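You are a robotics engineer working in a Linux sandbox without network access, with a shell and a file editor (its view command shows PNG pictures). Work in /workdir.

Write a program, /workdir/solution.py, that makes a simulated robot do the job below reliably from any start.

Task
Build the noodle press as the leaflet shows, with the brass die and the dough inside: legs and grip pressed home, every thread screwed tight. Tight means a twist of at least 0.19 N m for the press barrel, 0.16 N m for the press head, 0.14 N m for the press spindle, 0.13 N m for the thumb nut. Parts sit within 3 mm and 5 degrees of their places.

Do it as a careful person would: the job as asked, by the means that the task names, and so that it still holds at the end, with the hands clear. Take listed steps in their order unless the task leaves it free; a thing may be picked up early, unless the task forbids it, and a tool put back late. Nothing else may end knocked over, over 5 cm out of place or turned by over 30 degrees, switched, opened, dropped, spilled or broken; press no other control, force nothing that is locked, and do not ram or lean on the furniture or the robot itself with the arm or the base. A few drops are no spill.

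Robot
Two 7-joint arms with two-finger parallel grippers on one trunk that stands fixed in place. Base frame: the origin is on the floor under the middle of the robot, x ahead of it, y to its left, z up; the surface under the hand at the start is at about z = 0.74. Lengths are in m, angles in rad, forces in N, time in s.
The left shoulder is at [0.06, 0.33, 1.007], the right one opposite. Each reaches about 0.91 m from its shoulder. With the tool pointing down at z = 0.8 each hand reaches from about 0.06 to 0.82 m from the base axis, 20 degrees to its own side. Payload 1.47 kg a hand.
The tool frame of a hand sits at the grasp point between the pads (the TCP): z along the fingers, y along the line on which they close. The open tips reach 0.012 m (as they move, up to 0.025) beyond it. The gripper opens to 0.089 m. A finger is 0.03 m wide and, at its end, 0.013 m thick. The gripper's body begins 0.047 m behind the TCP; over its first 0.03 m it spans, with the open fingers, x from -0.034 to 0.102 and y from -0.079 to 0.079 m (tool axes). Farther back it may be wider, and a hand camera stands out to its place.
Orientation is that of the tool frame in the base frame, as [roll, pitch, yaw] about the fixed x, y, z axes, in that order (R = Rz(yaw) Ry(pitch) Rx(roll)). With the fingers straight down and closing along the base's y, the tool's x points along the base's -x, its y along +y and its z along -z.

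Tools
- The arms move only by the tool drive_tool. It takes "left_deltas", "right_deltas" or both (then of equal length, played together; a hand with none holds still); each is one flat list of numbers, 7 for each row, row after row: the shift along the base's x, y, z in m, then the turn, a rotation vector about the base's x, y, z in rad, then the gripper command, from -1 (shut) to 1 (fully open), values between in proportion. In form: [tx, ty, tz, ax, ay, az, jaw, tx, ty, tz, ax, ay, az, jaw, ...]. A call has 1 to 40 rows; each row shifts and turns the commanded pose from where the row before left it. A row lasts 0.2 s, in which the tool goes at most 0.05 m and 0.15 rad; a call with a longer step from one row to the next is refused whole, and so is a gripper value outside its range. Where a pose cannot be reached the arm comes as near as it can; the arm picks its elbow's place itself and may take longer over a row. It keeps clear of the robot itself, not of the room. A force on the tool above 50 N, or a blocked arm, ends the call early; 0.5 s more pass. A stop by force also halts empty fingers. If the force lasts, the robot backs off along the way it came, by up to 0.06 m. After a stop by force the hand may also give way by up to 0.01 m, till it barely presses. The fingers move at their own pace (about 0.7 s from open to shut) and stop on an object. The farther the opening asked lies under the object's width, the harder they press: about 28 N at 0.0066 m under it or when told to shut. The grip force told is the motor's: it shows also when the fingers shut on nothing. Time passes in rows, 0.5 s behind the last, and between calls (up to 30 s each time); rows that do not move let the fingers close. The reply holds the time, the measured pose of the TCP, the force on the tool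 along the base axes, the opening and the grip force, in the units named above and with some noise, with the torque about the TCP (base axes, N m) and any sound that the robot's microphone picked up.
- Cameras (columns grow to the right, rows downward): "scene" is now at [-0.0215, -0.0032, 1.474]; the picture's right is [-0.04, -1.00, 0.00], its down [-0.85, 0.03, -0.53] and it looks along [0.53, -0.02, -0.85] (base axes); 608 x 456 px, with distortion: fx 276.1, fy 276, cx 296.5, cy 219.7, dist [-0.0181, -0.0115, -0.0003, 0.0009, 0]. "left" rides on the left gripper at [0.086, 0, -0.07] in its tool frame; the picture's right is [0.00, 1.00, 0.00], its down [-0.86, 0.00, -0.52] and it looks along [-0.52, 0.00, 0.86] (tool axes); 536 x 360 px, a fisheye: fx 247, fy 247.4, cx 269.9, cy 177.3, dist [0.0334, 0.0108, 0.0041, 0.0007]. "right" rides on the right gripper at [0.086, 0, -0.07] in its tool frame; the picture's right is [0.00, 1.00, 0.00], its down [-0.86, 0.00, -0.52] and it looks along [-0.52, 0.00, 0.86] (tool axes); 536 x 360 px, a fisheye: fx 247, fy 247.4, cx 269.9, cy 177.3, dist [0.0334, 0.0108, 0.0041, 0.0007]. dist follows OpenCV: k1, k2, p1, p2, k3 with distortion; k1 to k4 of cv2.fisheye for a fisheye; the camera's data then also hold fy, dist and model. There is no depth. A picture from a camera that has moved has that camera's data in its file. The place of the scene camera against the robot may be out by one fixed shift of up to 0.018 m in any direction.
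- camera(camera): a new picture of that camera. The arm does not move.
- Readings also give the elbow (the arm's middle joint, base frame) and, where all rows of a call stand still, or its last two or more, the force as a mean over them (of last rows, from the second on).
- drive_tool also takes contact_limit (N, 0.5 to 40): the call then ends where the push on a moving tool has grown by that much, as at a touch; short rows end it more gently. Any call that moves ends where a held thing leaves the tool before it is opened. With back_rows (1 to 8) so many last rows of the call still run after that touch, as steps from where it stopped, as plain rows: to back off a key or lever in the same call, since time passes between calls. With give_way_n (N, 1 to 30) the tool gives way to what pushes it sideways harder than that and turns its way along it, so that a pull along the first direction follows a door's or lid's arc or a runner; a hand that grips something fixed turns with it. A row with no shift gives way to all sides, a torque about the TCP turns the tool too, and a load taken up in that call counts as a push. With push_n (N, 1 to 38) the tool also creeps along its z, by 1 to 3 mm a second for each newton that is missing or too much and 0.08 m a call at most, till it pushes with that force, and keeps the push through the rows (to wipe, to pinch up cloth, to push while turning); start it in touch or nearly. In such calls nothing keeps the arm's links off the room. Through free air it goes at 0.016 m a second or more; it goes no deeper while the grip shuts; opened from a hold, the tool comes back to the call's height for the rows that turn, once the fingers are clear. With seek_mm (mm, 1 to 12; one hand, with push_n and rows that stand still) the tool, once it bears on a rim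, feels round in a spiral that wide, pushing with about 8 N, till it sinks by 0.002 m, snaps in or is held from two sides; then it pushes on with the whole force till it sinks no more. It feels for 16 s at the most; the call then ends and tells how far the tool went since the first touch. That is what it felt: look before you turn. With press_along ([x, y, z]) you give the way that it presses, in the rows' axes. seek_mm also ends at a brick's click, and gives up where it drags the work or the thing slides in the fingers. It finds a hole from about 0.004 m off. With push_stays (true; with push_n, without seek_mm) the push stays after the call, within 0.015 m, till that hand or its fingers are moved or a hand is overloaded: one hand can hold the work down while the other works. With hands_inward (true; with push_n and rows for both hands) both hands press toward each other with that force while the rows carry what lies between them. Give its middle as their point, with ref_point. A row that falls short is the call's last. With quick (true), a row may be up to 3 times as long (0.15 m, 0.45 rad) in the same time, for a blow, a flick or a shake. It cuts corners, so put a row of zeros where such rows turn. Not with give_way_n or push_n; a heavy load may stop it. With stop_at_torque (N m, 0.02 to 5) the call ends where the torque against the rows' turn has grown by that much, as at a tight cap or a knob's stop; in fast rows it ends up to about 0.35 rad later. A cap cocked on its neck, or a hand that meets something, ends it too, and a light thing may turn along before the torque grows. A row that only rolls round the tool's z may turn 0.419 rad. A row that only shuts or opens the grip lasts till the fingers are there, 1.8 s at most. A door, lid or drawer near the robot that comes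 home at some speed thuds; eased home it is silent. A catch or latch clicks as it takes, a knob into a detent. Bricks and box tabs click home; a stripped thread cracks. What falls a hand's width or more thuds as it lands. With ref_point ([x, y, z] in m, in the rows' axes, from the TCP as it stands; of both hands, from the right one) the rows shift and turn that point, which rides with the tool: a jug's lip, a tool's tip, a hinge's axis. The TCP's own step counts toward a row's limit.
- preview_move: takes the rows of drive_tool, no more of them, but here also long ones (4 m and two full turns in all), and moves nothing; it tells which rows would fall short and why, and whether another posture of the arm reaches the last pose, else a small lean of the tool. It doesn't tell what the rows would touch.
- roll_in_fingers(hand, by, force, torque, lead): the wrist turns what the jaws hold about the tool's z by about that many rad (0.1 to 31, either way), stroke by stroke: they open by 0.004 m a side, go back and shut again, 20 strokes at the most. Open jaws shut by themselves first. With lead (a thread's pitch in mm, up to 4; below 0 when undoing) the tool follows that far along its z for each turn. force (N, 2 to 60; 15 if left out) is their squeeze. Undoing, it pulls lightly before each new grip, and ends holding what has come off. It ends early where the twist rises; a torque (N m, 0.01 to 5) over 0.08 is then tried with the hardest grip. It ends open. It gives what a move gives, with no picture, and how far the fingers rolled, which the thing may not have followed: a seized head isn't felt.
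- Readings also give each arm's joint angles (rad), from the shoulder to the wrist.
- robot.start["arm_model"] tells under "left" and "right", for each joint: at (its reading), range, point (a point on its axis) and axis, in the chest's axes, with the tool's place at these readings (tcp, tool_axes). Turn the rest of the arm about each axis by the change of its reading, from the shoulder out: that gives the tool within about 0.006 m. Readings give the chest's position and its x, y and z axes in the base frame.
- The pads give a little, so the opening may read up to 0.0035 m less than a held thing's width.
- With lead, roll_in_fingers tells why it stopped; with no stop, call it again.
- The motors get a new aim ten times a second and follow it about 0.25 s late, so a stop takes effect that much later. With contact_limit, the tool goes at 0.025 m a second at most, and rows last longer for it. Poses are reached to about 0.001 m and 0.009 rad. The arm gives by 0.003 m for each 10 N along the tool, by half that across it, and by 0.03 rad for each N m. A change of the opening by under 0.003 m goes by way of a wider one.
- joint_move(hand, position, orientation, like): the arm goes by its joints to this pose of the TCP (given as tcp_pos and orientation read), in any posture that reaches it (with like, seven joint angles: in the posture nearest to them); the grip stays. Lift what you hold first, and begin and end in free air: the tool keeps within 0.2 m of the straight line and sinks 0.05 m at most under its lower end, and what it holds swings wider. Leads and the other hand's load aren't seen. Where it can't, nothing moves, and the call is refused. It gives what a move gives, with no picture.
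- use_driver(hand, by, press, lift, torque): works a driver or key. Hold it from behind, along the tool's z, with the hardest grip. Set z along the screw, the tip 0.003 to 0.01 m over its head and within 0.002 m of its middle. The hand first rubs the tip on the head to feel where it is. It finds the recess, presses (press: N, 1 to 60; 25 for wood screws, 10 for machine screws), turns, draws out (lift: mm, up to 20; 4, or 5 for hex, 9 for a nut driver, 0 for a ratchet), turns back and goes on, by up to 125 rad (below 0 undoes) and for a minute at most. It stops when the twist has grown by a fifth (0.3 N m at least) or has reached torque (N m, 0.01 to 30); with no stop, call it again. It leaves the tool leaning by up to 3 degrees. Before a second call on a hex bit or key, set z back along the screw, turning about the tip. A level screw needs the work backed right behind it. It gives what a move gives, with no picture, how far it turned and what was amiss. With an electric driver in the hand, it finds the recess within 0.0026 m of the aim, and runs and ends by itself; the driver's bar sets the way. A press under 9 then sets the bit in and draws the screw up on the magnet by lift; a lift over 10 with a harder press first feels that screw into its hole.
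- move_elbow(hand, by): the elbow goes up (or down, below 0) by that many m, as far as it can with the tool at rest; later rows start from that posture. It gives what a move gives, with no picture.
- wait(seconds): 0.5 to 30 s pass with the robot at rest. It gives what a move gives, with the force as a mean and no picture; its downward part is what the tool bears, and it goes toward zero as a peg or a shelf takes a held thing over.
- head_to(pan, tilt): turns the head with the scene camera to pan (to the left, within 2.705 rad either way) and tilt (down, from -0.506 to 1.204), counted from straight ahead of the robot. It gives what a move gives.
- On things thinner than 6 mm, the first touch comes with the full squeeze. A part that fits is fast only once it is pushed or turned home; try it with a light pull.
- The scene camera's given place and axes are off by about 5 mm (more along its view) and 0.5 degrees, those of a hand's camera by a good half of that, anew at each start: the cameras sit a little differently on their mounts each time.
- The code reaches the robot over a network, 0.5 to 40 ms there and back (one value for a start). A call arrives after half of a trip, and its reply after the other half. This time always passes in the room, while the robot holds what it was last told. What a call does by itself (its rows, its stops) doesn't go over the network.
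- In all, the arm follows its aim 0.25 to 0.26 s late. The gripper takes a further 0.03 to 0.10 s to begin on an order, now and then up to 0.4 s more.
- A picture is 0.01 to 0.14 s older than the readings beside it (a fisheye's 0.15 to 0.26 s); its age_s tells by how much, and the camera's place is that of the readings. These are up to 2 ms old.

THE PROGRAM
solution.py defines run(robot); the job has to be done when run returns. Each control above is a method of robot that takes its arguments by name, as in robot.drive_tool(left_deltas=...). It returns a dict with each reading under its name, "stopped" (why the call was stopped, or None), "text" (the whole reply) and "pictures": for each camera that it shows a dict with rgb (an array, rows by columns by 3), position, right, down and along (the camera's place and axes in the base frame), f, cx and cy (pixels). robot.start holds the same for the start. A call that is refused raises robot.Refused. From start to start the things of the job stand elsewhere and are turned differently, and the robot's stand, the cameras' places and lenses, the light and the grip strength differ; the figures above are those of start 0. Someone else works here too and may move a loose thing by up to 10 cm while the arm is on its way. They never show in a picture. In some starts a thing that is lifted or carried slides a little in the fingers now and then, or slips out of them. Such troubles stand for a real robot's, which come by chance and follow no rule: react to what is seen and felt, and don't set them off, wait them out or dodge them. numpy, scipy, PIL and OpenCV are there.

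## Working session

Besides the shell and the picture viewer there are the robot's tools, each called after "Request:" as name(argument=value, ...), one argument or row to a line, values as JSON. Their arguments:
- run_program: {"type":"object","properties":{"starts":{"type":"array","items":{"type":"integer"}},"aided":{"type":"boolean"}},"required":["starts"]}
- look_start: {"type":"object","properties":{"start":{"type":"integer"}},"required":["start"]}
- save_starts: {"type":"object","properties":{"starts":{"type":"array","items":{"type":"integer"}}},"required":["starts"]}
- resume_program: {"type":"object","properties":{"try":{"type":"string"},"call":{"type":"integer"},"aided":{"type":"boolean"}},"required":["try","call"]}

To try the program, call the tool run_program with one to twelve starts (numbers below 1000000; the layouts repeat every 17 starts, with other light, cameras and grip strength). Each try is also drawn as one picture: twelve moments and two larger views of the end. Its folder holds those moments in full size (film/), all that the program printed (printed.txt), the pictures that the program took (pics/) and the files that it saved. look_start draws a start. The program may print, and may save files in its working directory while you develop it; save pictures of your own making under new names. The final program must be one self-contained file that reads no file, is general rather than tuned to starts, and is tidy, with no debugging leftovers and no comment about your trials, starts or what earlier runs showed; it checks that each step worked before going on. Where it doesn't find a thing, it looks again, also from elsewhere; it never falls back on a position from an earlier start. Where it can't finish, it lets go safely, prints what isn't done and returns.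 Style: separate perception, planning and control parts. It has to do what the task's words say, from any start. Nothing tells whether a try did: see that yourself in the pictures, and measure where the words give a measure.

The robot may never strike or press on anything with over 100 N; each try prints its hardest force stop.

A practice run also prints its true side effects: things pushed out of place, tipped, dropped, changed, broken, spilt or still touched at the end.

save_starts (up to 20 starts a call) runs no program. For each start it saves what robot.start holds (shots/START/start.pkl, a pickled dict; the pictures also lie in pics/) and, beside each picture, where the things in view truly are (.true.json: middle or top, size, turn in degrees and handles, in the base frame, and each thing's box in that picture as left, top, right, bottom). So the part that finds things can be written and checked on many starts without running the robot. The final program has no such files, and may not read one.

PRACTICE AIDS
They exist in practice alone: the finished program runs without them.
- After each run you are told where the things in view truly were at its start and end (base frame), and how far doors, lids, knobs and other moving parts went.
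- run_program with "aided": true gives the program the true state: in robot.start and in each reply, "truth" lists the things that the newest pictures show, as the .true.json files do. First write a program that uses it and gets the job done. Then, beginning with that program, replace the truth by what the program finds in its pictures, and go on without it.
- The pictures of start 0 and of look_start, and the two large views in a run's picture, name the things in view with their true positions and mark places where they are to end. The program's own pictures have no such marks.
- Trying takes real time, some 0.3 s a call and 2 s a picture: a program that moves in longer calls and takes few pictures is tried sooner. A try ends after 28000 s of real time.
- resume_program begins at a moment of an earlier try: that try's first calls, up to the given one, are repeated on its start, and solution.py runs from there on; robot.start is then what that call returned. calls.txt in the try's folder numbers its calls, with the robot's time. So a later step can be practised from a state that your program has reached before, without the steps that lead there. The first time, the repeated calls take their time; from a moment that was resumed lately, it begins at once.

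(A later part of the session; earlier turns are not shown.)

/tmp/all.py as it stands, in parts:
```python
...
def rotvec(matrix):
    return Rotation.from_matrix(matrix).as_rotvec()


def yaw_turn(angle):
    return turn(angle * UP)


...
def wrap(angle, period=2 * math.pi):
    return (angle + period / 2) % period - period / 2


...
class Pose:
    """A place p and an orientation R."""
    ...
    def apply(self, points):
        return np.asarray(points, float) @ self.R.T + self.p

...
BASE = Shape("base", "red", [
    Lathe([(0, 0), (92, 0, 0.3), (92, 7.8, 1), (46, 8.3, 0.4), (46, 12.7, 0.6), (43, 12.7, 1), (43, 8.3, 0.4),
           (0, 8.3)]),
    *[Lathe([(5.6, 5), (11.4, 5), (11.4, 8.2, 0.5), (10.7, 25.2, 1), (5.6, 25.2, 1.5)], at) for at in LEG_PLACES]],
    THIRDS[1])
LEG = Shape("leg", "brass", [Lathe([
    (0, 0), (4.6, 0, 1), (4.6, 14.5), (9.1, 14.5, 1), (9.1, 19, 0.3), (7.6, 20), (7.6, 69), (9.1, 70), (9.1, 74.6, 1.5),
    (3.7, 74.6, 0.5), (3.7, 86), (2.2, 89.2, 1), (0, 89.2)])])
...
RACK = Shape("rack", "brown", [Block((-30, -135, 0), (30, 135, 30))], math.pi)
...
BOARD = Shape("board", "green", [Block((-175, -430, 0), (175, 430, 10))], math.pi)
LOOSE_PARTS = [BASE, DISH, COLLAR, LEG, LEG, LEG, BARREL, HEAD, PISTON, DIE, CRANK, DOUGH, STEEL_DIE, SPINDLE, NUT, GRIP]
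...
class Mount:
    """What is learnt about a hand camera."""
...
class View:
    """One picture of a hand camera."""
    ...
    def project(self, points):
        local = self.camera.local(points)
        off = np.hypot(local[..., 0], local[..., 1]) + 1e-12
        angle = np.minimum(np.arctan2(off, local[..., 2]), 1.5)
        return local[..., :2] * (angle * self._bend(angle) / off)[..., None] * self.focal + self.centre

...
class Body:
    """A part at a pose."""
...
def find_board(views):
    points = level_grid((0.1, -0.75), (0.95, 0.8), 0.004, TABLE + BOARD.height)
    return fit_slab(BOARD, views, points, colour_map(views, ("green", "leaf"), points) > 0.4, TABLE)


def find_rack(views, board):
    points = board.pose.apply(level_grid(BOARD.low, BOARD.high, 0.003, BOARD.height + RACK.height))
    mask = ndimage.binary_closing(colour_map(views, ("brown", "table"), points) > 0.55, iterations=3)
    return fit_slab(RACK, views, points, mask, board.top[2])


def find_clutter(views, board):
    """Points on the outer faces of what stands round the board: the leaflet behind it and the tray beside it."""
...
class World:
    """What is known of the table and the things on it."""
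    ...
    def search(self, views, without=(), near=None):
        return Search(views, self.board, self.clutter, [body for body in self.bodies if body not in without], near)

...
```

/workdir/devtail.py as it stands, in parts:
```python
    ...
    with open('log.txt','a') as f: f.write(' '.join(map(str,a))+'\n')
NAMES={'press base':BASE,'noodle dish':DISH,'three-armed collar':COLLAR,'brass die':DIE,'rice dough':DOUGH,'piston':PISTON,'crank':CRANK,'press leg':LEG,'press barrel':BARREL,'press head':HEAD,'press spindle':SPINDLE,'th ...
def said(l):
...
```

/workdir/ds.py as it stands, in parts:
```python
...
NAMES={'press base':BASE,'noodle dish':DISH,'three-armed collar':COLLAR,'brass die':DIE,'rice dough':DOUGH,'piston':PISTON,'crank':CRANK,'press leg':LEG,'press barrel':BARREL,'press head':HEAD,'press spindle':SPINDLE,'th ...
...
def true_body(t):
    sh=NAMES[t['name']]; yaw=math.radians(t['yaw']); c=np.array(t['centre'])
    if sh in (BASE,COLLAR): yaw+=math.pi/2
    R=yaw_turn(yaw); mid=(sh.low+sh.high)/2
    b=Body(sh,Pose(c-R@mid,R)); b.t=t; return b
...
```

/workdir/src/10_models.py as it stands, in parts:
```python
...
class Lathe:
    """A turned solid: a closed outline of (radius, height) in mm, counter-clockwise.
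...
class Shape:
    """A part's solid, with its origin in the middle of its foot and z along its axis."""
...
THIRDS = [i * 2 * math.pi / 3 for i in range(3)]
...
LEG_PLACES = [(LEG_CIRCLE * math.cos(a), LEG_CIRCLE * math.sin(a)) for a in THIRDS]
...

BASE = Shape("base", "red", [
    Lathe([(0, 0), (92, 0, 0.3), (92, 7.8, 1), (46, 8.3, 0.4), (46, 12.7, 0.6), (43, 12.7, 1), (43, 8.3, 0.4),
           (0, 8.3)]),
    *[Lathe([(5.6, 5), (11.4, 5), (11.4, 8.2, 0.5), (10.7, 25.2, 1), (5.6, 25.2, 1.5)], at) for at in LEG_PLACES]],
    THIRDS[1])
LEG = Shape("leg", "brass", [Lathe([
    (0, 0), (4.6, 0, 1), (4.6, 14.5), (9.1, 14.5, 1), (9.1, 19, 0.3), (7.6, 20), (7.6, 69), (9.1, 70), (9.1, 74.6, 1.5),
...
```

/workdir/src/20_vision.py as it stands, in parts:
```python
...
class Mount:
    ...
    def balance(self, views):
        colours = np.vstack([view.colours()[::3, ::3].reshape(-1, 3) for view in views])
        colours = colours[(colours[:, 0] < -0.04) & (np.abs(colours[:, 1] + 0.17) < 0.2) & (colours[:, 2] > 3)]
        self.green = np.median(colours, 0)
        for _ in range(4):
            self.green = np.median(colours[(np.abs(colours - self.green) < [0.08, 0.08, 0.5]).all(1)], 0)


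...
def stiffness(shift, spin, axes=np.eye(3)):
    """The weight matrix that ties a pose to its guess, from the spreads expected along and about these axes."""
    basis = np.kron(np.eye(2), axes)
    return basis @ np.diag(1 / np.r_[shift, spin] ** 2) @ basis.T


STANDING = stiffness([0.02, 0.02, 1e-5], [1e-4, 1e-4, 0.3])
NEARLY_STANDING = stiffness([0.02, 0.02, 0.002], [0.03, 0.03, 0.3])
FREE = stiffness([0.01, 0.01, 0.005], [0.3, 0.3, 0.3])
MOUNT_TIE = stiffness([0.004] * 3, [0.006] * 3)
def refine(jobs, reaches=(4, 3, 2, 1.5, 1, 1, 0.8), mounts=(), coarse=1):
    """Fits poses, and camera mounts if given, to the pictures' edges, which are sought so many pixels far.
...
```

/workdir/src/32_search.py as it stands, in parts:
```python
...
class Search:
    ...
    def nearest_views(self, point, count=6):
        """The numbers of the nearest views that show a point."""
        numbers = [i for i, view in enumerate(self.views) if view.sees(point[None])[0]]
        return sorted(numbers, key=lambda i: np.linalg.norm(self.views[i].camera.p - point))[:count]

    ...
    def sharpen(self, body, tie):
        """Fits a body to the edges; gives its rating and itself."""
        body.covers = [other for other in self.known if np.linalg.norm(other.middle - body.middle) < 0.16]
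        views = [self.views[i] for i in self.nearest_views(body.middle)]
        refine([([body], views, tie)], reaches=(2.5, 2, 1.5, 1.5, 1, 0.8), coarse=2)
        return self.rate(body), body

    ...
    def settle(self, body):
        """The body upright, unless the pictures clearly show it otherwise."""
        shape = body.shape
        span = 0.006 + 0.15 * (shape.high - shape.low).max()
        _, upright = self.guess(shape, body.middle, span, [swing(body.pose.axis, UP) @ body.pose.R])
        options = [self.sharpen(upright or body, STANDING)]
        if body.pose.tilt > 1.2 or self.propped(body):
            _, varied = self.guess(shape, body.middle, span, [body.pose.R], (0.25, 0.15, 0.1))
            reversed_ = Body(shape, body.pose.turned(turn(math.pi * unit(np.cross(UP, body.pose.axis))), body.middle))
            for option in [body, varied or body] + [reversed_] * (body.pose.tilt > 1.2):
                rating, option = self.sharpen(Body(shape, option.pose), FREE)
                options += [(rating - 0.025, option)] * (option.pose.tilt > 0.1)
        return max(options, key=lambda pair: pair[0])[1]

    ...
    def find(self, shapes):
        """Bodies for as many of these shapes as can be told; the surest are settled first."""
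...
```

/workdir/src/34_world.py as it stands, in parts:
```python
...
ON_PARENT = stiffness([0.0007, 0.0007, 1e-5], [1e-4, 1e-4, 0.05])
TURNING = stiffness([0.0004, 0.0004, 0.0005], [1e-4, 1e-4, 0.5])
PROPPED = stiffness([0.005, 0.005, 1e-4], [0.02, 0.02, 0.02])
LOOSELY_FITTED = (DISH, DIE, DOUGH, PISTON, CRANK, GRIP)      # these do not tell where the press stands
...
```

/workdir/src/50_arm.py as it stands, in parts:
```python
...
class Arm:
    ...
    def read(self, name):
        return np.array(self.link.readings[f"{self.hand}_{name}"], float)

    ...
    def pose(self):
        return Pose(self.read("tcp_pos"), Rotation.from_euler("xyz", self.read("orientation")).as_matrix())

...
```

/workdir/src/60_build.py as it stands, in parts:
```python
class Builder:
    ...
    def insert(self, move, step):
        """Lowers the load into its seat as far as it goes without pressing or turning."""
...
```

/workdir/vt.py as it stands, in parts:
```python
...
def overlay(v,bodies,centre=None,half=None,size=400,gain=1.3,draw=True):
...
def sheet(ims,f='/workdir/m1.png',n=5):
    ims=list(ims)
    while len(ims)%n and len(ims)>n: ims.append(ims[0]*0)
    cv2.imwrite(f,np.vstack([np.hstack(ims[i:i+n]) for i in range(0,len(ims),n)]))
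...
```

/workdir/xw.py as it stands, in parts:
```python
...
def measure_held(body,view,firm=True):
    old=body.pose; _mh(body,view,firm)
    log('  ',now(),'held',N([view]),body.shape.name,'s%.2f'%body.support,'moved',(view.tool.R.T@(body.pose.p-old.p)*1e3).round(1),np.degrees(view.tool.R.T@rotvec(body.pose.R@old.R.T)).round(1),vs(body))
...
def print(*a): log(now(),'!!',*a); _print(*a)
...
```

```bash
cd /workdir; cat > rv.py <<'E'
"""replay of recorded views"""
from ds import *
import glob as _g
SH={s.name:s for s in LOOSE_PARTS+[RACK,BOARD]}
class Rec:
    def __init__(s,run,S):
        d=pickle.load(open(f'/workdir/runs/{run:03d}_start{S}/rec.pkl','rb')); s.d=d; s.rec=d['rec']; s.M={}
        for h,(p,R,g) in d['mounts'].items(): m=s.M[h]=Mount(); m.fix=Pose(p,R); m.green=g
    def view(s,n):
        r=s.rec[n]; p=dict(r['pic']); p['rgb']=cv2.imdecode(p['rgb'],1); v=View(p,Pose(r['p'],r['R']),r['opening'],s.M[r['hand']]); v.n=n; return v
    def world(s,n):
        def B(x):
            b=Body(SH[x[0]],Pose(x[1],x[2])); b.sure=x[3]; return b
        d=s.rec[n]['world']; w=World.__new__(World); w.board=B(d['board']); w.rack=B(d['rack']); w.press=[B(x) for x in d['press']]; w.loose=[B(x) for x in d['loose']]; w.clutter=s.d['clutter']; return w
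    def load(s,n):
        l=s.rec[n]['load']; return l and Body(SH[l[0]],Pose(l[1],l[2]))
    def true(s,n,shape,near=None):
        ts=[t for t in s.rec[n]['truth'] if NAMES.get(t['name']) is shape]
        return true_body(min(ts,key=lambda t:0 if near is None else np.linalg.norm(near-t['centre'])))
E
cat > /tmp/a.py <<'E'
import sys; sys.path.insert(0,'/workdir')
from rv import *
R=Rec(21,16); ims=[]
for h,m in R.M.items(): print(h,m.fix.p*1e3,np.degrees(rotvec(m.fix.R)))
for n in (13,31):
    v=R.view(n); b=R.load(n); t=R.true(n,LEG,b.middle); print(v.tool.R.T@(b.middle-t.middle)*1e3)
    ims.append(overlay(v,[b],size=500,draw=False)); ims.append(overlay(v,[b],size=500)); c=v.project(b.middle); p=b.pose
    measure_held(b,v); ims.append(overlay(v,[b],size=500,centre=p.apply(LEG.middle)))
sheet(ims,n=3)
E
export OMP_NUM_THREADS=1 OPENBLAS_NUM_THREADS=1; python3 /tmp/a.py
```

```text
left [ 0.3215 -0.7967  0.8912] [-0.1453 -0.1762 -0.3039]
right [ 1.2544 -1.0851 -1.8198] [-0.0475  0.1901 -0.2157]
[-0.1149 -0.0676  1.1895]
[-0.7378 -0.0379  0.291 ]
```

View /workdir/m1.png

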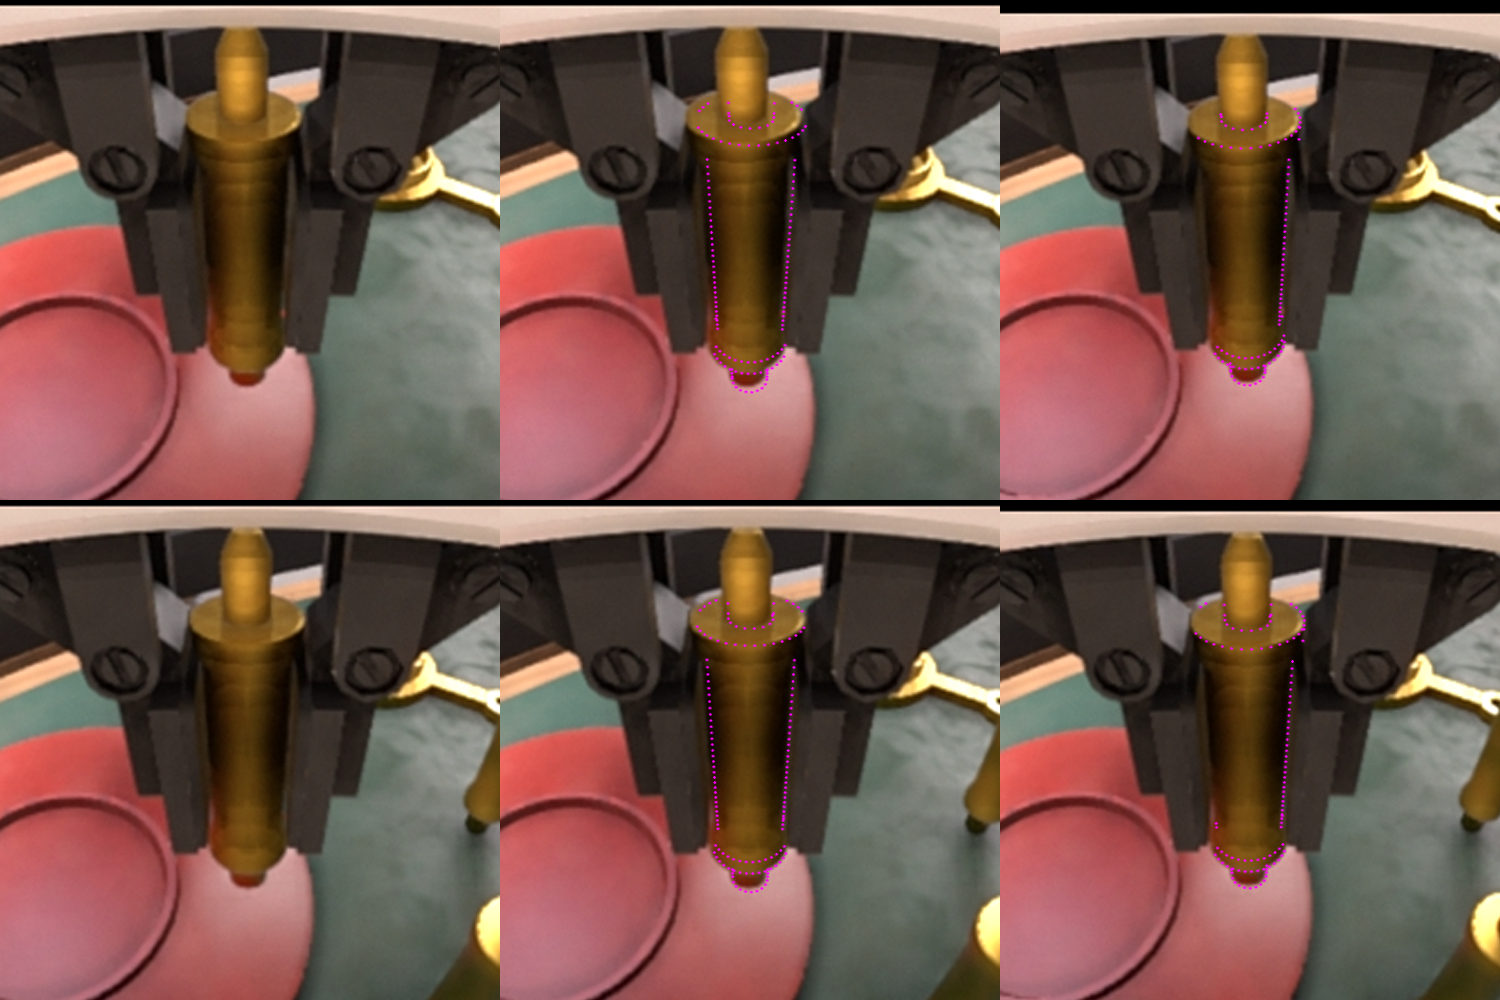

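```bash
cd /workdir; python3 - <<'E'
s=open('src/20_vision.py').read()
s=s.rstrip('\n')+'''


def best_fit(body, poses, views, tie, reaches=(2, 1.5, 1, 0.8), coarse=1):
    """The body as fitted from each of these poses, the one that the edges bear out best first."""
    tries = [Body(body.shape, pose, body.covers) for pose in poses]
    for attempt in tries:
        refine([([attempt], views, tie)], reaches, coarse=coarse)
    return max(tries, key=lambda attempt: attempt.support)


def spun(pose, period, count):
    """So many poses, turned about the part's axis by even shares of a period."""
    return [pose @ Pose(R=yaw_turn(period * i / count)) for i in range(count)]
'''
s=s.replace('"""The body as fitted from each of these poses, the one that the edges bear out best first."""','"""Fits the body from each of these poses; gives the fit that the edges bear out best."""')
open('src/20_vision.py','w').write(s)
s=open('src/32_search.py').read()
s=s.replace('''        options = [self.sharpen(upright or body, STANDING)]
''','''        options = [self.sharpen(upright or body, STANDING)]
        if shape is BASE:       # its sockets show only by their edges, not in its silhouette
            views = [self.views[i] for i in self.nearest_views(body.middle, 4)]
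            flat = options[0][1]
            return self.sharpen(best_fit(flat, spun(flat.pose, BASE.period, 24), views, STANDING, (2, 1.5, 1), 2), STANDING)[1]
''')
open('src/32_search.py','w').write(s)
E
cat > /tmp/a.py <<'E'
import sys; sys.path.insert(0,'/workdir')
from rv import *
def job(S):
    V,T,_=load(S,'first')
    ms=list(dict.fromkeys(v.mount for v in V))
    for m in ms: m.balance([v for v in V if v.mount is m])
    w=World.__new__(World); w.board=find_board(V); w.rack=find_rack(V,w.board); w.clutter=find_clutter(V,w.board); w.press=[];w.loose=[]
    t=time.time(); s=w.search(V); b=s.find([BASE])[0]; tb=true_body([t for t in T if t['name']=='press base'][0]); t=time.time()-t
    views=[V[i] for i in s.nearest_views(b.middle,4)]
    sc=sorted((round(best_fit(b,[p],views,STANDING,(2,1.5,1),2).support,2) for p in spun(b.pose,BASE.period,24)),reverse=True)
    print(S,'%.0fs'%t,round(b.rating,2),round(b.support,2),(b.pose.p-tb.pose.p)*1e3,round(math.degrees(wrap(b.pose.yaw-tb.pose.yaw,BASE.period)),1),[float(x) for x in sc[:7]],flush=True)
from multiprocessing import Pool
cv2.setNumThreads(1)
with Pool(2) as p: p.map(job,SEEDS,1)
E
export OMP_NUM_THREADS=1 OPENBLAS_NUM_THREADS=1; python3 /tmp/a.py; grep -h -A1 "== leg" runs/017_start12/log.txt runs/016*/log.txt | grep grip | cut -c1-150 | head -5
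```

```text
103 3s 0.81 0.65 [ 1.3865  0.604  -0.4351] -0.0 [0.64, 0.56, 0.54, 0.49, 0.49, 0.48, 0.47]
102 3s 0.7 0.53 [-2.2479 -1.3137 -0.4219] -0.2 [0.49, 0.45, 0.44, 0.41, 0.41, 0.39, 0.39]
104 3s 0.66 0.5 [ 0.0358 -2.2427 -0.3808] -1.8 [0.47, 0.46, 0.45, 0.42, 0.4, 0.4, 0.37]
105 2s 0.82 0.7 [ 1.1509 -0.3424 -0.3955] -0.2 [0.72, 0.6, 0.59, 0.54, 0.53, 0.52, 0.52]
107 3s 0.72 0.52 [-1.3335  0.8316 -0.4141] 0.3 [0.52, 0.49, 0.48, 0.44, 0.43, 0.41, 0.4]
108 3s 0.77 0.59 [ 0.1039  0.4928 -0.4509] 0.4 [0.61, 0.55, 0.55, 0.5, 0.49, 0.48, 0.47]
111 3s 0.64 0.48 [ 0.764   0.9603 -0.3721] 0.2 [0.48, 0.46, 0.46, 0.43, 0.42, 0.4, 0.4]
113 3s 0.64 0.47 [-2.1946 -2.0323 -0.435 ] -1.6 [0.49, 0.47, 0.46, 0.43, 0.42, 0.41, 0.4]
115 3s 0.71 0.54 [ 2.5541 -3.4171 -0.4229] -0.0 [0.5, 0.45, 0.43, 0.39, 0.38, 0.36, 0.36]
116 3s 0.75 0.58 [ 1.4728  1.9403 -0.4437] 0.1 [0.53, 0.52, 0.48, 0.45, 0.44, 0.43, 0.42]
```

```bash
cd /workdir; python3 - <<'E'
s=open('src/10_models.py').read()
s=s.replace('''BASE = Shape("base", "red", [
    Lathe([(0, 0), (92, 0, 0.3), (92, 7.8, 1), (46, 8.3, 0.4), (46, 12.7, 0.6), (43, 12.7, 1), (43, 8.3, 0.4),
           (0, 8.3)]),
    *[Lathe([(5.6, 5), (11.4, 5), (11.4, 8.2, 0.5), (10.7, 25.2, 1), (5.6, 25.2, 1.5)], at) for at in LEG_PLACES]],
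    THIRDS[1])
''','''SOCKETS = Shape("sockets", "red", [
    Lathe([(5.6, 8), (11.4, 8), (11.4, 8.2, 0.5), (10.7, 25.2, 1), (5.6, 25.2, 1.5)], at) for at in LEG_PLACES], THIRDS[1])
BASE = Shape("base", "red", [
    Lathe([(0, 0), (92, 0, 0.3), (92, 7.8, 1), (46, 8.3, 0.4), (46, 12.7, 0.6), (43, 12.7, 1), (43, 8.3, 0.4),
           (0, 8.3)]), *SOCKETS.solids], THIRDS[1])
''')
open('src/10_models.py','w').write(s)
s=open('src/32_search.py').read()
s=s.replace('''            flat = options[0][1]
            return self.sharpen(best_fit(flat, spun(flat.pose, BASE.period, 24), views, STANDING, (2, 1.5, 1), 2), STANDING)[1]
''','''            sockets = Body(SOCKETS, options[0][1].pose)
            sockets = best_fit(sockets, spun(sockets.pose, BASE.period, 30), views, TURNING, (2.5, 2, 1.5, 1))
            return self.sharpen(Body(BASE, sockets.pose), STANDING)[1]
''')
open('src/32_search.py','w').write(s)
s=open('src/34_world.py').read()
s=s.replace('TURNING = stiffness([0.0004, 0.0004, 0.0005], [1e-4, 1e-4, 0.5])\n','')
open('src/34_world.py','w').write(s)
s=open('src/20_vision.py').read()
s=s.replace('NEARLY_STANDING = stiffness([0.02, 0.02, 0.002], [0.03, 0.03, 0.3])\n','TURNING = stiffness([0.0004, 0.0004, 0.0005], [1e-4, 1e-4, 0.5])\n')
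open('src/20_vision.py','w').write(s)
E
grep -n NEARLY src/*; sed -i 's/sc=sorted((round(best_fit(b,\[p\],views,STANDING,(2,1.5,1),2).support,2) for p in spun(b.pose,BASE.period,24)),reverse=True)/sc=[round(best_fit(Body(SOCKETS,p),[p],views,TURNING,(2.5,2,1.5,1)).support,2) for p in spun(b.pose,BASE.period,30)]; sc=sc[:2]+[max(sc[3:-2])]/' /tmp/a.py; export OMP_NUM_THREADS=1 OPENBLAS_NUM_THREADS=1; python3 /tmp/a.py;  grep -h "w 0.01[4-9]" runs/01*/log.txt | cut -c1-150 | head -5
```

```text
103 4s 0.81 0.66 [ 1.2459  0.4355 -1.9255] -0.0 [0.69, 0.46, 0.28]
102 4s 0.7 0.53 [-2.2506 -0.9782 -1.5126] -0.1 [0.49, 0.41, 0.27]
105 4s 0.82 0.71 [ 1.1868 -0.3391 -0.1326] -0.2 [0.76, 0.53, 0.3]
104 5s 0.68 0.52 [ 0.0685 -2.1203  0.42  ] -2.2 [0.47, 0.44, 0.31]
107 4s 0.72 0.53 [-1.2717  0.777   0.1928] 0.3 [0.51, 0.4, 0.28]
108 4s 0.79 0.63 [ 0.2261  0.585  -2.9069] 0.5 [0.65, 0.44, 0.22]
113 4s 0.65 0.48 [-1.7672 -0.7921 -1.4123] -2.8 [0.46, 0.47, 0.36]
111 5s 0.63 0.48 [ 1.1585  0.979  -1.2742] -1.5 [0.43, 0.47, 0.27]
116 5s 0.76 0.6 [ 1.1091  2.2128 -1.9274] -0.1 [0.55, 0.46, 0.27]
115 4s 0.71 0.54 [ 2.6469 -2.4636 -1.9458] -0.1 [0.54, 0.45, 0.27]
grip None t 18.1 p [0.622, 0.3983, 0.8159] F [-0.33, -0.02, 0.01] T [0.03, 0.02, 0.0] w 0.0173 g 28.0 | 
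 t 24.4 p [0.5475, 0.0182, 0.8316] F [0.2, -0.4, -1.9] T [0.02, -0.01, 0.01] w 0.0173 g 28.0 | 
touch t 26.9 p [0.5481, 0.0176, 0.813] F [-0.4, 0.4, 2.0] T [-0.02, 0.02, -0.02] w 0.0173 g 28.0 | 
push10 t 28.6 p [0.5478, 0.0172, 0.8122] F [-3.57, 2.5, 7.59] T [0.06, 0.1, 0.0] w 0.0173 g 27.4 | heard: snap
push20 t 30.3 p [0.5478, 0.0172, 0.8122] F [-7.96, 5.03, 17.75] T [0.16, 0.2, 0.0] w 0.0173 g 27.8 | 
```

```bash
cd /workdir; ls; wc -l src/*; cat src/00_head.py src/10_models.py
```

```text
__pycache__
c1.py
c2.py
col.pkl
dbg.py
devlib.py
devtail.py
ds.py
e1.py
e2.py
e3.py
e4.py
e5.py
eb.py
f1.py
f2.py
f3.py
f4.py
fits.pkl
geo.py
kin.py
m1.png
m2.png
mk.sh
mkworlds.py
mock.py
o1.txt
o2.txt
p1.py
pics
runs
rv.py
shots
side.py
solution.py
src
start0
starts
t1.py
t2.py
t3.py
t4.py
truths.py
vt.py
worlds
x1.py
x2.py
xw.py
    98 src/00_head.py
   280 src/10_models.py
   289 src/20_vision.py
    62 src/30_table.py
   248 src/32_search.py
   182 src/34_world.py
   136 src/40_plan.py
   337 src/42_grasp.py
   167 src/50_arm.py
   394 src/60_build.py
  2193 total
"""Builds the noodle press of the leaflet with two arms.

The file has four parts:
  MODELS      the shapes of the parts and of the hand
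  PERCEPTION  finds the parts in the hand cameras' pictures and measures their poses
  PLANNING    chooses hands, grasps and arm postures that keep clear of the other things
  CONTROL     moves the arms, carries out the leaflet's steps and checks each one

Lengths are in m and angles in rad; the outlines of the parts are given in mm.
"""
import contextlib
import functools
import itertools
import math
import re

import cv2
import numpy as np
from scipy import ndimage
from scipy.spatial import cKDTree
from scipy.spatial.transform import Rotation

MM = 0.001
UP = np.array([0.0, 0.0, 1.0])
HANDS = ("left", "right")


def turn(vector):
    """The rotation matrix of a rotation vector."""
    return cv2.Rodrigues(np.asarray(vector, float))[0]


def rotvec(matrix):
    return Rotation.from_matrix(matrix).as_rotvec()


def yaw_turn(angle):
    return turn(angle * UP)


def unit(vector):
    vector = np.asarray(vector, float)
    return vector / (np.linalg.norm(vector, axis=-1, keepdims=True) + 1e-12)


def wrap(angle, period=2 * math.pi):
    return (angle + period / 2) % period - period / 2


def swing(a, b):
    """The least rotation that takes direction a to direction b."""
    axis = np.cross(a, b)
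    if np.linalg.norm(axis) < 1e-9:
        return np.eye(3) if np.dot(a, b) > 0 else turn(math.pi * unit(np.cross(a, [0.6, 0.8, 0.1])))
    return turn(unit(axis) * math.atan2(np.linalg.norm(axis), np.dot(a, b)))


class Pose:
    """A place p and an orientation R."""

    def __init__(self, p=(0.0, 0.0, 0.0), R=None):
        self.p = np.array(p, float)
        self.R = np.eye(3) if R is None else np.array(R, float)

    def __matmul__(self, other):
        return Pose(self.p + self.R @ other.p, self.R @ other.R)

    def inverse(self):
        return Pose(-self.R.T @ self.p, self.R.T)

    def apply(self, points):
        return np.asarray(points, float) @ self.R.T + self.p

    def local(self, points):
        return (np.asarray(points, float) - self.p) @ self.R

    def shifted(self, shift):
        return Pose(self.p + shift, self.R)

    def raised(self, height):
        return Pose(self.p + height * UP, self.R)

    def turned(self, rotation, about):
        return Pose(about + rotation @ (self.p - about), rotation @ self.R)

    @property
    def axis(self):
        return self.R[:, 2]

    @property
    def yaw(self):
        return math.atan2(self.R[1, 0], self.R[0, 0])

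    @property
    def tilt(self):
        return math.acos(np.clip(self.R[2, 2], -1, 1))


# ======================================================================================
# MODELS
# ======================================================================================

class Lathe:
    """A turned solid: a closed outline of (radius, height) in mm, counter-clockwise.

    A corner with a third number shows as an edge in pictures, with that weight.
    """

    def __init__(self, outline, at=(0.0, 0.0)):
        self.outline = np.array([corner[:2] for corner in outline], float) * MM
        self.weights = [corner[2] if len(corner) > 2 else 0 for corner in outline]
        self.at = np.array(at, float) * MM
        radius, (low, high) = self.outline[:, 0].max(), np.sort(self.outline[:, 1])[[0, -1]]
        self.low, self.high = np.r_[self.at - radius, low], np.r_[self.at + radius, high]

    def contains(self, points, margin):
        """Which points lie at least that deep inside."""
        cell = 0.1 * MM
        mirrored = np.vstack([self.outline, self.outline[::-1] * [-1, 1]])
        shift = np.array([self.outline[:, 0].max(), -self.low[2]]) + MM
        section = np.zeros((int((self.high[2] + shift[1] + MM) / cell), int(2 * shift[0] / cell)), np.uint8)
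        for half in np.split(mirrored, 2):
            cv2.fillPoly(section, [np.round((half + shift) / cell).astype(np.int32)], 1)
        depth = cv2.distanceTransform(section, cv2.DIST_L2, 5) * cell
        column = (np.hypot(*(points[..., :2] - self.at).T).T + shift[0]) / cell
        row = (points[..., 2] + shift[1]) / cell
        return depth[np.clip(row, 0, len(depth) - 1).astype(int),
                     np.clip(column, 0, depth.shape[1] - 1).astype(int)] > margin

    def edges(self, spacing):
        """Points, tangents and weights along the marked corners."""
        for (radius, height), weight in zip(self.outline, self.weights):
            if weight:
                count = max(12, int(2 * math.pi * radius / spacing))
                angle = np.arange(count) * 2 * math.pi / count
                cos, sin, one = np.cos(angle), np.sin(angle), np.ones(count)
                yield (np.c_[self.at[0] + radius * cos, self.at[1] + radius * sin, height * one],
                       np.c_[-sin, cos, 0 * one], weight * one)

    def flanks(self, spacing):
        """Rows (x, y, radius, height, slope) along the outer sides, for their outlines."""
        for (r0, z0), (r1, z1) in zip(self.outline, np.roll(self.outline, -1, axis=0)):
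            if z1 - z0 > 2.5 * MM:
                count = max(1, int((z1 - z0 - MM) / spacing))
                for share in (np.arange(count) + 0.5) / count:
                    yield (*self.at, r0 + share * (r1 - r0), z0 + share * (z1 - z0), (r1 - r0) / (z1 - z0))

    def surface(self, spacing):
        """Points and outward normals all over the solid."""
        for start, end in zip(self.outline, np.roll(self.outline, -1, axis=0)):
            length = np.linalg.norm(end - start)
            if length < 1e-6 or max(start[0], end[0]) == 0:
                continue
            outward, upward = (end - start)[::-1] * [1, -1] / length
            rings = max(1, round(length / spacing))
            for share in (np.arange(rings) + 0.5) / rings:
                radius, height = start + share * (end - start)
                count = max(3, round(2 * math.pi * radius * length / rings / spacing ** 2))
                angle = (np.arange(count) + share * 7) * 2 * math.pi / count
                cos, sin, one = np.cos(angle), np.sin(angle), np.ones(count)
                yield (np.c_[self.at[0] + radius * cos, self.at[1] + radius * sin, height * one],
                       np.c_[outward * cos, outward * sin, upward * one])


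class Block:
    """A box between two corners in mm, turned by yaw about the part's axis; or a box-shaped hole."""

    def __init__(self, low, high, yaw=0.0, hole=False, weight=1.0):
        self.start, self.end = np.array(low, float) * MM, np.array(high, float) * MM
        self.R, self.hole, self.weight = yaw_turn(yaw), hole, weight
        corners = np.array([np.where([i & 1, i & 2, i & 4], self.end, self.start) for i in range(8)]) @ self.R.T
        self.low, self.high = corners.min(0), corners.max(0)

    def contains(self, points, margin):
        local = points @ self.R
        return ((local > self.start + margin) & (local < self.end - margin)).all(-1)

    def edges(self, spacing):
        for axis in range(3):
            length = self.end[axis] - self.start[axis]
            count = max(1, int(length / spacing))
            for corner in range(8):
                if not corner >> axis & 1:
                    points = np.tile(np.where([corner & 1, corner & 2, corner & 4], self.end, self.start), (count, 1))
                    points[:, axis] += (np.arange(count) + 0.5) / count * length
                    yield points @ self.R.T, np.tile(self.R[:, axis], (count, 1)), np.full(count, self.weight)

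    def flanks(self, spacing):
        return ()

    def surface(self, spacing):
        if self.hole:
            return
        counts = np.maximum(1, np.round((self.end - self.start) / spacing)).astype(int)
        lines = [a + (np.arange(n) + 0.5) / n * (b - a) for a, b, n in zip(self.start, self.end, counts)]
        for axis in range(3):
            for sign, level in ((-1, self.start), (1, self.end)):
                grid = np.meshgrid(*[level[i] if i == axis else lines[i] for i in range(3)])
                points = np.stack(grid, -1).reshape(-1, 3)
                yield points @ self.R.T, np.tile(sign * self.R[:, axis], (len(points), 1))


class Shape:
    """A part's solid, with its origin in the middle of its foot and z along its axis."""

    def __init__(self, name, colour, solids, period=0.0, mirror=False):
        self.name, self.colour, self.solids = name, colour, solids
        self.period = period    # the turn about z after which it looks alike; 0 for a round part
        self.mirror = mirror    # a cup whose outer wall mirrors the board, so that only its mouth shows
        self.low = np.min([solid.low for solid in solids], 0)
        self.high = np.max([solid.high for solid in solids], 0)
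        self.height = self.high[2]
        self.middle = np.array([0, 0, self.height / 2]) if period < 6 else (self.low + self.high) / 2
        self.cell = max(0.4 * MM, (self.high - self.low).max() / 260)
        self.spacing = float(np.clip((self.high - self.low).max() / 60, 1.3 * MM, 6 * MM))
        self._voxels = None
        self._samples = {}

    def inside(self, points):
        if self._voxels is None:
            self._voxels = self._fill()
        index = ((points - self.low) / self.cell + 1).astype(np.int32)
        return self._voxels[tuple(np.clip(index[..., i], 0, self._voxels.shape[i] - 1) for i in range(3))]

    def _fill(self):
        counts = np.ceil((self.high - self.low) / self.cell).astype(int) + 2
        lines = [self.low[i] + (np.arange(counts[i], dtype=np.float32) - 0.5) * self.cell for i in range(3)]
        voxels = np.zeros(counts, bool)
        margin = 0.95 * self.cell
        for solid in self.solids:
            box = tuple(slice(*np.searchsorted(lines[i], [solid.low[i] - MM, solid.high[i] + MM])) for i in range(3))
            points = np.stack(np.meshgrid(*[lines[i][box[i]] for i in range(3)], indexing="ij"), -1)
            if getattr(solid, "hole", False):
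                voxels[box] &= ~solid.contains(points, -margin)
            else:
                voxels[box] |= solid.contains(points, margin)
        return voxels

    def samples(self, coarse=1):
        """Edge points with their tangents and weights, and flank rows."""
        if coarse not in self._samples:
            spacing = self.spacing * coarse
            edges = [edge for solid in self.solids for edge in solid.edges(spacing)]
            points, tangents, weights = (np.concatenate(column) for column in zip(*edges))
            free = ~self.inside(points)
            flanks = np.array([row for solid in self.solids for row in solid.flanks(spacing)]).reshape(-1, 5)
            self._samples[coarse] = points[free], tangents[free], weights[free], flanks[:0] if self.mirror else flanks
        return self._samples[coarse]

    def surface(self):
        """Points all over the part."""
        if "surface" not in self._samples:
            patches = [patch for solid in self.solids for patch in solid.surface(2 * self.spacing)]
            points, normals = (np.concatenate(column) for column in zip(*patches))
            free = ~self.inside(points + normals * MM)
            self._samples["surface"] = points[free]
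        return self._samples["surface"]

    def coloured(self):
        """Points that fill the silhouette in which the part shows its colour."""
        return self.surface() * [1, 1, 0] + self.height * UP if self.mirror else self.surface()

    def hides(self, points, eye, skip=1.0 * MM):
        """Which points, in the part's frame, its solid hides from the eye."""
        ways = unit(eye - points)
        with np.errstate(divide="ignore", invalid="ignore"):
            near, far = np.sort([(self.low - points) / ways, (self.high - points) / ways], axis=0)
        enter = np.maximum(np.nanmax(near, 1), skip)
        leave = np.minimum(np.nanmin(far, 1), np.linalg.norm(eye - points, axis=1))
        hidden, through = np.zeros(len(points), bool), leave > enter
        if through.any():
            lengths = (leave - enter)[through]
            shares = np.linspace(0, 1, int(np.clip(lengths.max() / (1.2 * MM), 4, 70)), dtype=np.float32)
            steps = (enter[through, None] + lengths[:, None] * shares).astype(np.float32)
            rays = points[through, None].astype(np.float32) + steps[..., None] * ways[through, None].astype(np.float32)
            hidden[through] = self.inside(rays).any(1)
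        return hidden


THIRDS = [i * 2 * math.pi / 3 for i in range(3)]
LEG_CIRCLE = 71.8
LEG_PLACES = [(LEG_CIRCLE * math.cos(a), LEG_CIRCLE * math.sin(a)) for a in THIRDS]
CRANK_ARM = 61.0
CUP = [(0, 0), (23.1, 0, 1), (23.1, 18, 1), (21.6, 18, 1), (21.6, 3, 0.3), (0, 3)]

SOCKETS = Shape("sockets", "red", [
    Lathe([(5.6, 8), (11.4, 8), (11.4, 8.2, 0.5), (10.7, 25.2, 1), (5.6, 25.2, 1.5)], at) for at in LEG_PLACES], THIRDS[1])
BASE = Shape("base", "red", [
    Lathe([(0, 0), (92, 0, 0.3), (92, 7.8, 1), (46, 8.3, 0.4), (46, 12.7, 0.6), (43, 12.7, 1), (43, 8.3, 0.4),
           (0, 8.3)]), *SOCKETS.solids], THIRDS[1])
LEG = Shape("leg", "brass", [Lathe([
    (0, 0), (4.6, 0, 1), (4.6, 14.5), (9.1, 14.5, 1), (9.1, 19, 0.3), (7.6, 20), (7.6, 69), (9.1, 70), (9.1, 74.6, 1.5),
    (3.7, 74.6, 0.5), (3.7, 86), (2.2, 89.2, 1), (0, 89.2)])])
DISH = Shape("dish", "steel", [Lathe([(0, 0), (39.8, 0), (52, 25.8, 1), (50.5, 25.8), (39, 2, 0.6), (0, 2)])],
             mirror=True)
COLLAR = Shape("collar", "brass", [
    Lathe([(19.4, 0, 0.5), (33.8, 0, 0.5), (33.8, 8, 1), (26.8, 8, 0.3), (26.6, 17, 1), (24.5, 17, 1), (24.5, 7.5, 0.3),
           (19.4, 7.5, 1)]),
    *[Block((31, -5.8, 0), (63, 5.8, 7.3), a, weight=0.7) for a in THIRDS],
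    *[Lathe([(4.6, 0, 0.3), (11, 0, 0.5), (11, 8, 1), (4.6, 8, 1.5)], at) for at in LEG_PLACES]], THIRDS[1])
DIE = Shape("brass die", "brass", [Lathe(CUP)])
STEEL_DIE = Shape("steel die", "steel", [Lathe(CUP)], mirror=True)
BARREL = Shape("barrel", "brass", [Lathe([
    (28, 0, 1), (31, 0, 1), (31, 12, 1), (27.4, 16, 0.5), (26.4, 65), (26.8, 66), (26.8, 74.8, 1), (24.4, 74.8, 1),
    (24.4, 10, 0.5), (28, 10)])])
DOUGH = Shape("dough", "white", [Lathe([(0, 0), (17, 0.4, 1), (19.4, 3), (19.4, 36), (17.3, 39.6, 1), (0, 40)])])
PISTON = Shape("piston", "brass", [Lathe([
    (0, 0), (23, 0, 1), (23, 11, 1), (7.8, 11.2, 0.5), (7.8, 26.8, 1), (6, 28), (0, 28)])])
HEAD = Shape("head", "brass", [Lathe([
    (28, 0, 1), (30.7, 0, 1), (30.3, 15, 1), (16.1, 17, 0.5), (15.9, 35.2, 1), (6.6, 35.2, 1.5), (6.6, 11, 1), (28, 11)])])
SPINDLE = Shape("spindle", "steel", [
    Lathe([(0, 0), (4.7, 0, 0.5), (5.7, 1), (5.7, 56.5), (14, 56.5, 1), (14, 70.7, 1), (2.8, 70.7), (2.8, 92), (2, 93, 1),
           (0, 93)]),
    Block((-4.3, -4.3, 70.7), (4.3, 4.3, 81))], math.pi / 2)
CRANK = Shape("crank", "brass", [
    Block((-10.9, -10.9, 0), (10.9, 10.9, 10.8)), Block((10, -5.7, 0), (68.5, 5.7, 10.7)),
    Block((-4.9, -4.9, 0), (4.9, 4.9, 10.8), hole=True),
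    Lathe([(0, 9), (3.9, 9), (3.9, 10.7, 0.5), (3.9, 26), (3, 29, 1), (0, 29)], (CRANK_ARM, 0))], 2 * math.pi)
NUT = Shape("thumb nut", "black", [Lathe([
    (3.2, 0, 0.5), (8.4, 0, 1), (8.4, 3.3), (12.7, 3.3, 1), (12.9, 16, 1), (3.2, 16, 1)])])
GRIP = Shape("grip", "wood", [Lathe([
    (4, 0, 1), (8.9, 0, 1), (11.1, 24, 0.3), (9.8, 29), (7, 33, 0.6), (0, 33), (0, 19), (4, 19)])])
RACK = Shape("rack", "brown", [Block((-30, -135, 0), (30, 135, 30))], math.pi)
RACK_HOLES = 15 * MM     # the height of the floors of its holes
BOARD = Shape("board", "green", [Block((-175, -430, 0), (175, 430, 10))], math.pi)
LOOSE_PARTS = [BASE, DISH, COLLAR, LEG, LEG, LEG, BARREL, HEAD, PISTON, DIE, CRANK, DOUGH, STEEL_DIE, SPINDLE, NUT, GRIP]


class Step:
    """A step of the leaflet: a part goes to its seat on a parent. Places and heights are in mm.

    entry: the height over the seat at which the two first overlap.
    rest: the height over the seat at which the part is let go, or at which its thread begins.
    joint: "laid", "let in" (it sinks the rest of the way by itself), "pressed" or "screwed".
    """

    def __init__(self, shape, parent, seat, entry, joint="laid", rest=0.0, pitch=0.0, twist=0.0):
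        self.shape, self.parent, self.joint = shape, parent, joint
        self.seat, self.entry, self.rest = Pose(np.array(seat) * MM), entry * MM, rest * MM
        self.pitch, self.twist = pitch, twist


STEPS = [
    *[Step(LEG, BASE, (*place, 12), 14, "pressed") for place in LEG_PLACES],
    Step(DISH, BASE, (0, 0, 9.6), 4),
    Step(COLLAR, BASE, (0, 0, 86.5), 15),
    Step(DIE, COLLAR, (0, 0, 7.5), 10),
    Step(BARREL, COLLAR, (0, 0, 8), 18, "screwed", rest=6, pitch=3, twist=0.19),
    Step(DOUGH, BARREL, (0, 0, 3.5), 72, "let in", rest=46),
    Step(PISTON, BARREL, (0, 0, 43.5), 32, "let in", rest=15),
    Step(HEAD, BARREL, (0, 0, 65), 10, "screwed", rest=5, pitch=3, twist=0.16),
    Step(SPINDLE, HEAD, (0, 0, 7), 28.5, "screwed", rest=12, pitch=1.75, twist=0.14),
    Step(CRANK, SPINDLE, (0, 0, 71.5), 21.5),
    Step(NUT, SPINDLE, (0, 0, 82.5), 10.5, "screwed", rest=6.5, pitch=1, twist=0.13),
    Step(GRIP, CRANK, (CRANK_ARM, 0, 11), 18, "pressed"),
]

# Each material's colours against the board's green, as a mixture of normal spreads. A row holds the share, then the
# means and the spreads of: log of red over green, log of blue over green, log of brightness.
COLOURS = {
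    "green": [(0.93, 0.0, 0.0, 0.0, 0.04, 0.03, 0.14), (0.07, 0.06, -0.02, -0.4, 0.06, 0.06, 0.35)],
    "leaf": [(1.0, -0.07, -0.45, -0.05, 0.06, 0.14, 0.2)],
    "table": [(0.66, 0.42, -0.19, 0.33, 0.04, 0.04, 0.14), (0.34, 0.37, -0.1, 0.45, 0.05, 0.04, 0.16)],
    "brown": [(0.5, 0.45, -0.14, 0.0, 0.05, 0.05, 0.16), (0.5, 0.52, -0.23, -0.1, 0.04, 0.06, 0.27)],
    "wood": [(0.55, 0.53, -0.41, -0.38, 0.06, 0.08, 0.3), (0.45, 0.48, -0.27, 0.15, 0.06, 0.07, 0.18)],
    "red": [(0.54, 0.89, 0.02, -0.09, 0.13, 0.05, 0.22), (0.46, 0.68, 0.08, 0.15, 0.12, 0.05, 0.17)],
    "brass": [(0.33, 0.41, -0.67, 0.15, 0.06, 0.11, 0.23), (0.27, 0.32, -0.47, 0.44, 0.07, 0.13, 0.32),
              (0.15, 0.6, -1.24, -0.7, 0.08, 0.28, 0.2), (0.15, 0.49, -0.87, -0.31, 0.08, 0.17, 0.2),
              (0.1, 0.3, -0.85, -0.7, 0.1, 0.3, 0.25)],
    "steel": [(0.7, 0.22, 0.05, 0.44, 0.045, 0.05, 0.22), (0.15, 0.18, 0.0, -0.05, 0.06, 0.06, 0.26),
              (0.15, 0.16, 0.11, 0.99, 0.05, 0.04, 0.24)],
    "white": [(0.65, 0.2, 0.06, 0.93, 0.04, 0.04, 0.18), (0.35, 0.2, 0.0, 0.35, 0.045, 0.05, 0.28)],
    "black": [(0.7, 0.19, 0.1, -0.2, 0.05, 0.05, 0.25), (0.3, 0.14, 0.04, -0.85, 0.09, 0.06, 0.4)],
    "blue": [(1.0, -0.6, 0.4, 0.1, 0.35, 0.15, 0.4)],
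    "other": [(1.0, 0.3, -0.2, 0.0, 0.5, 0.7, 0.9)],
}
LOOKALIKES = [{"steel", "white", "black"}, {"wood", "brown"}]
```

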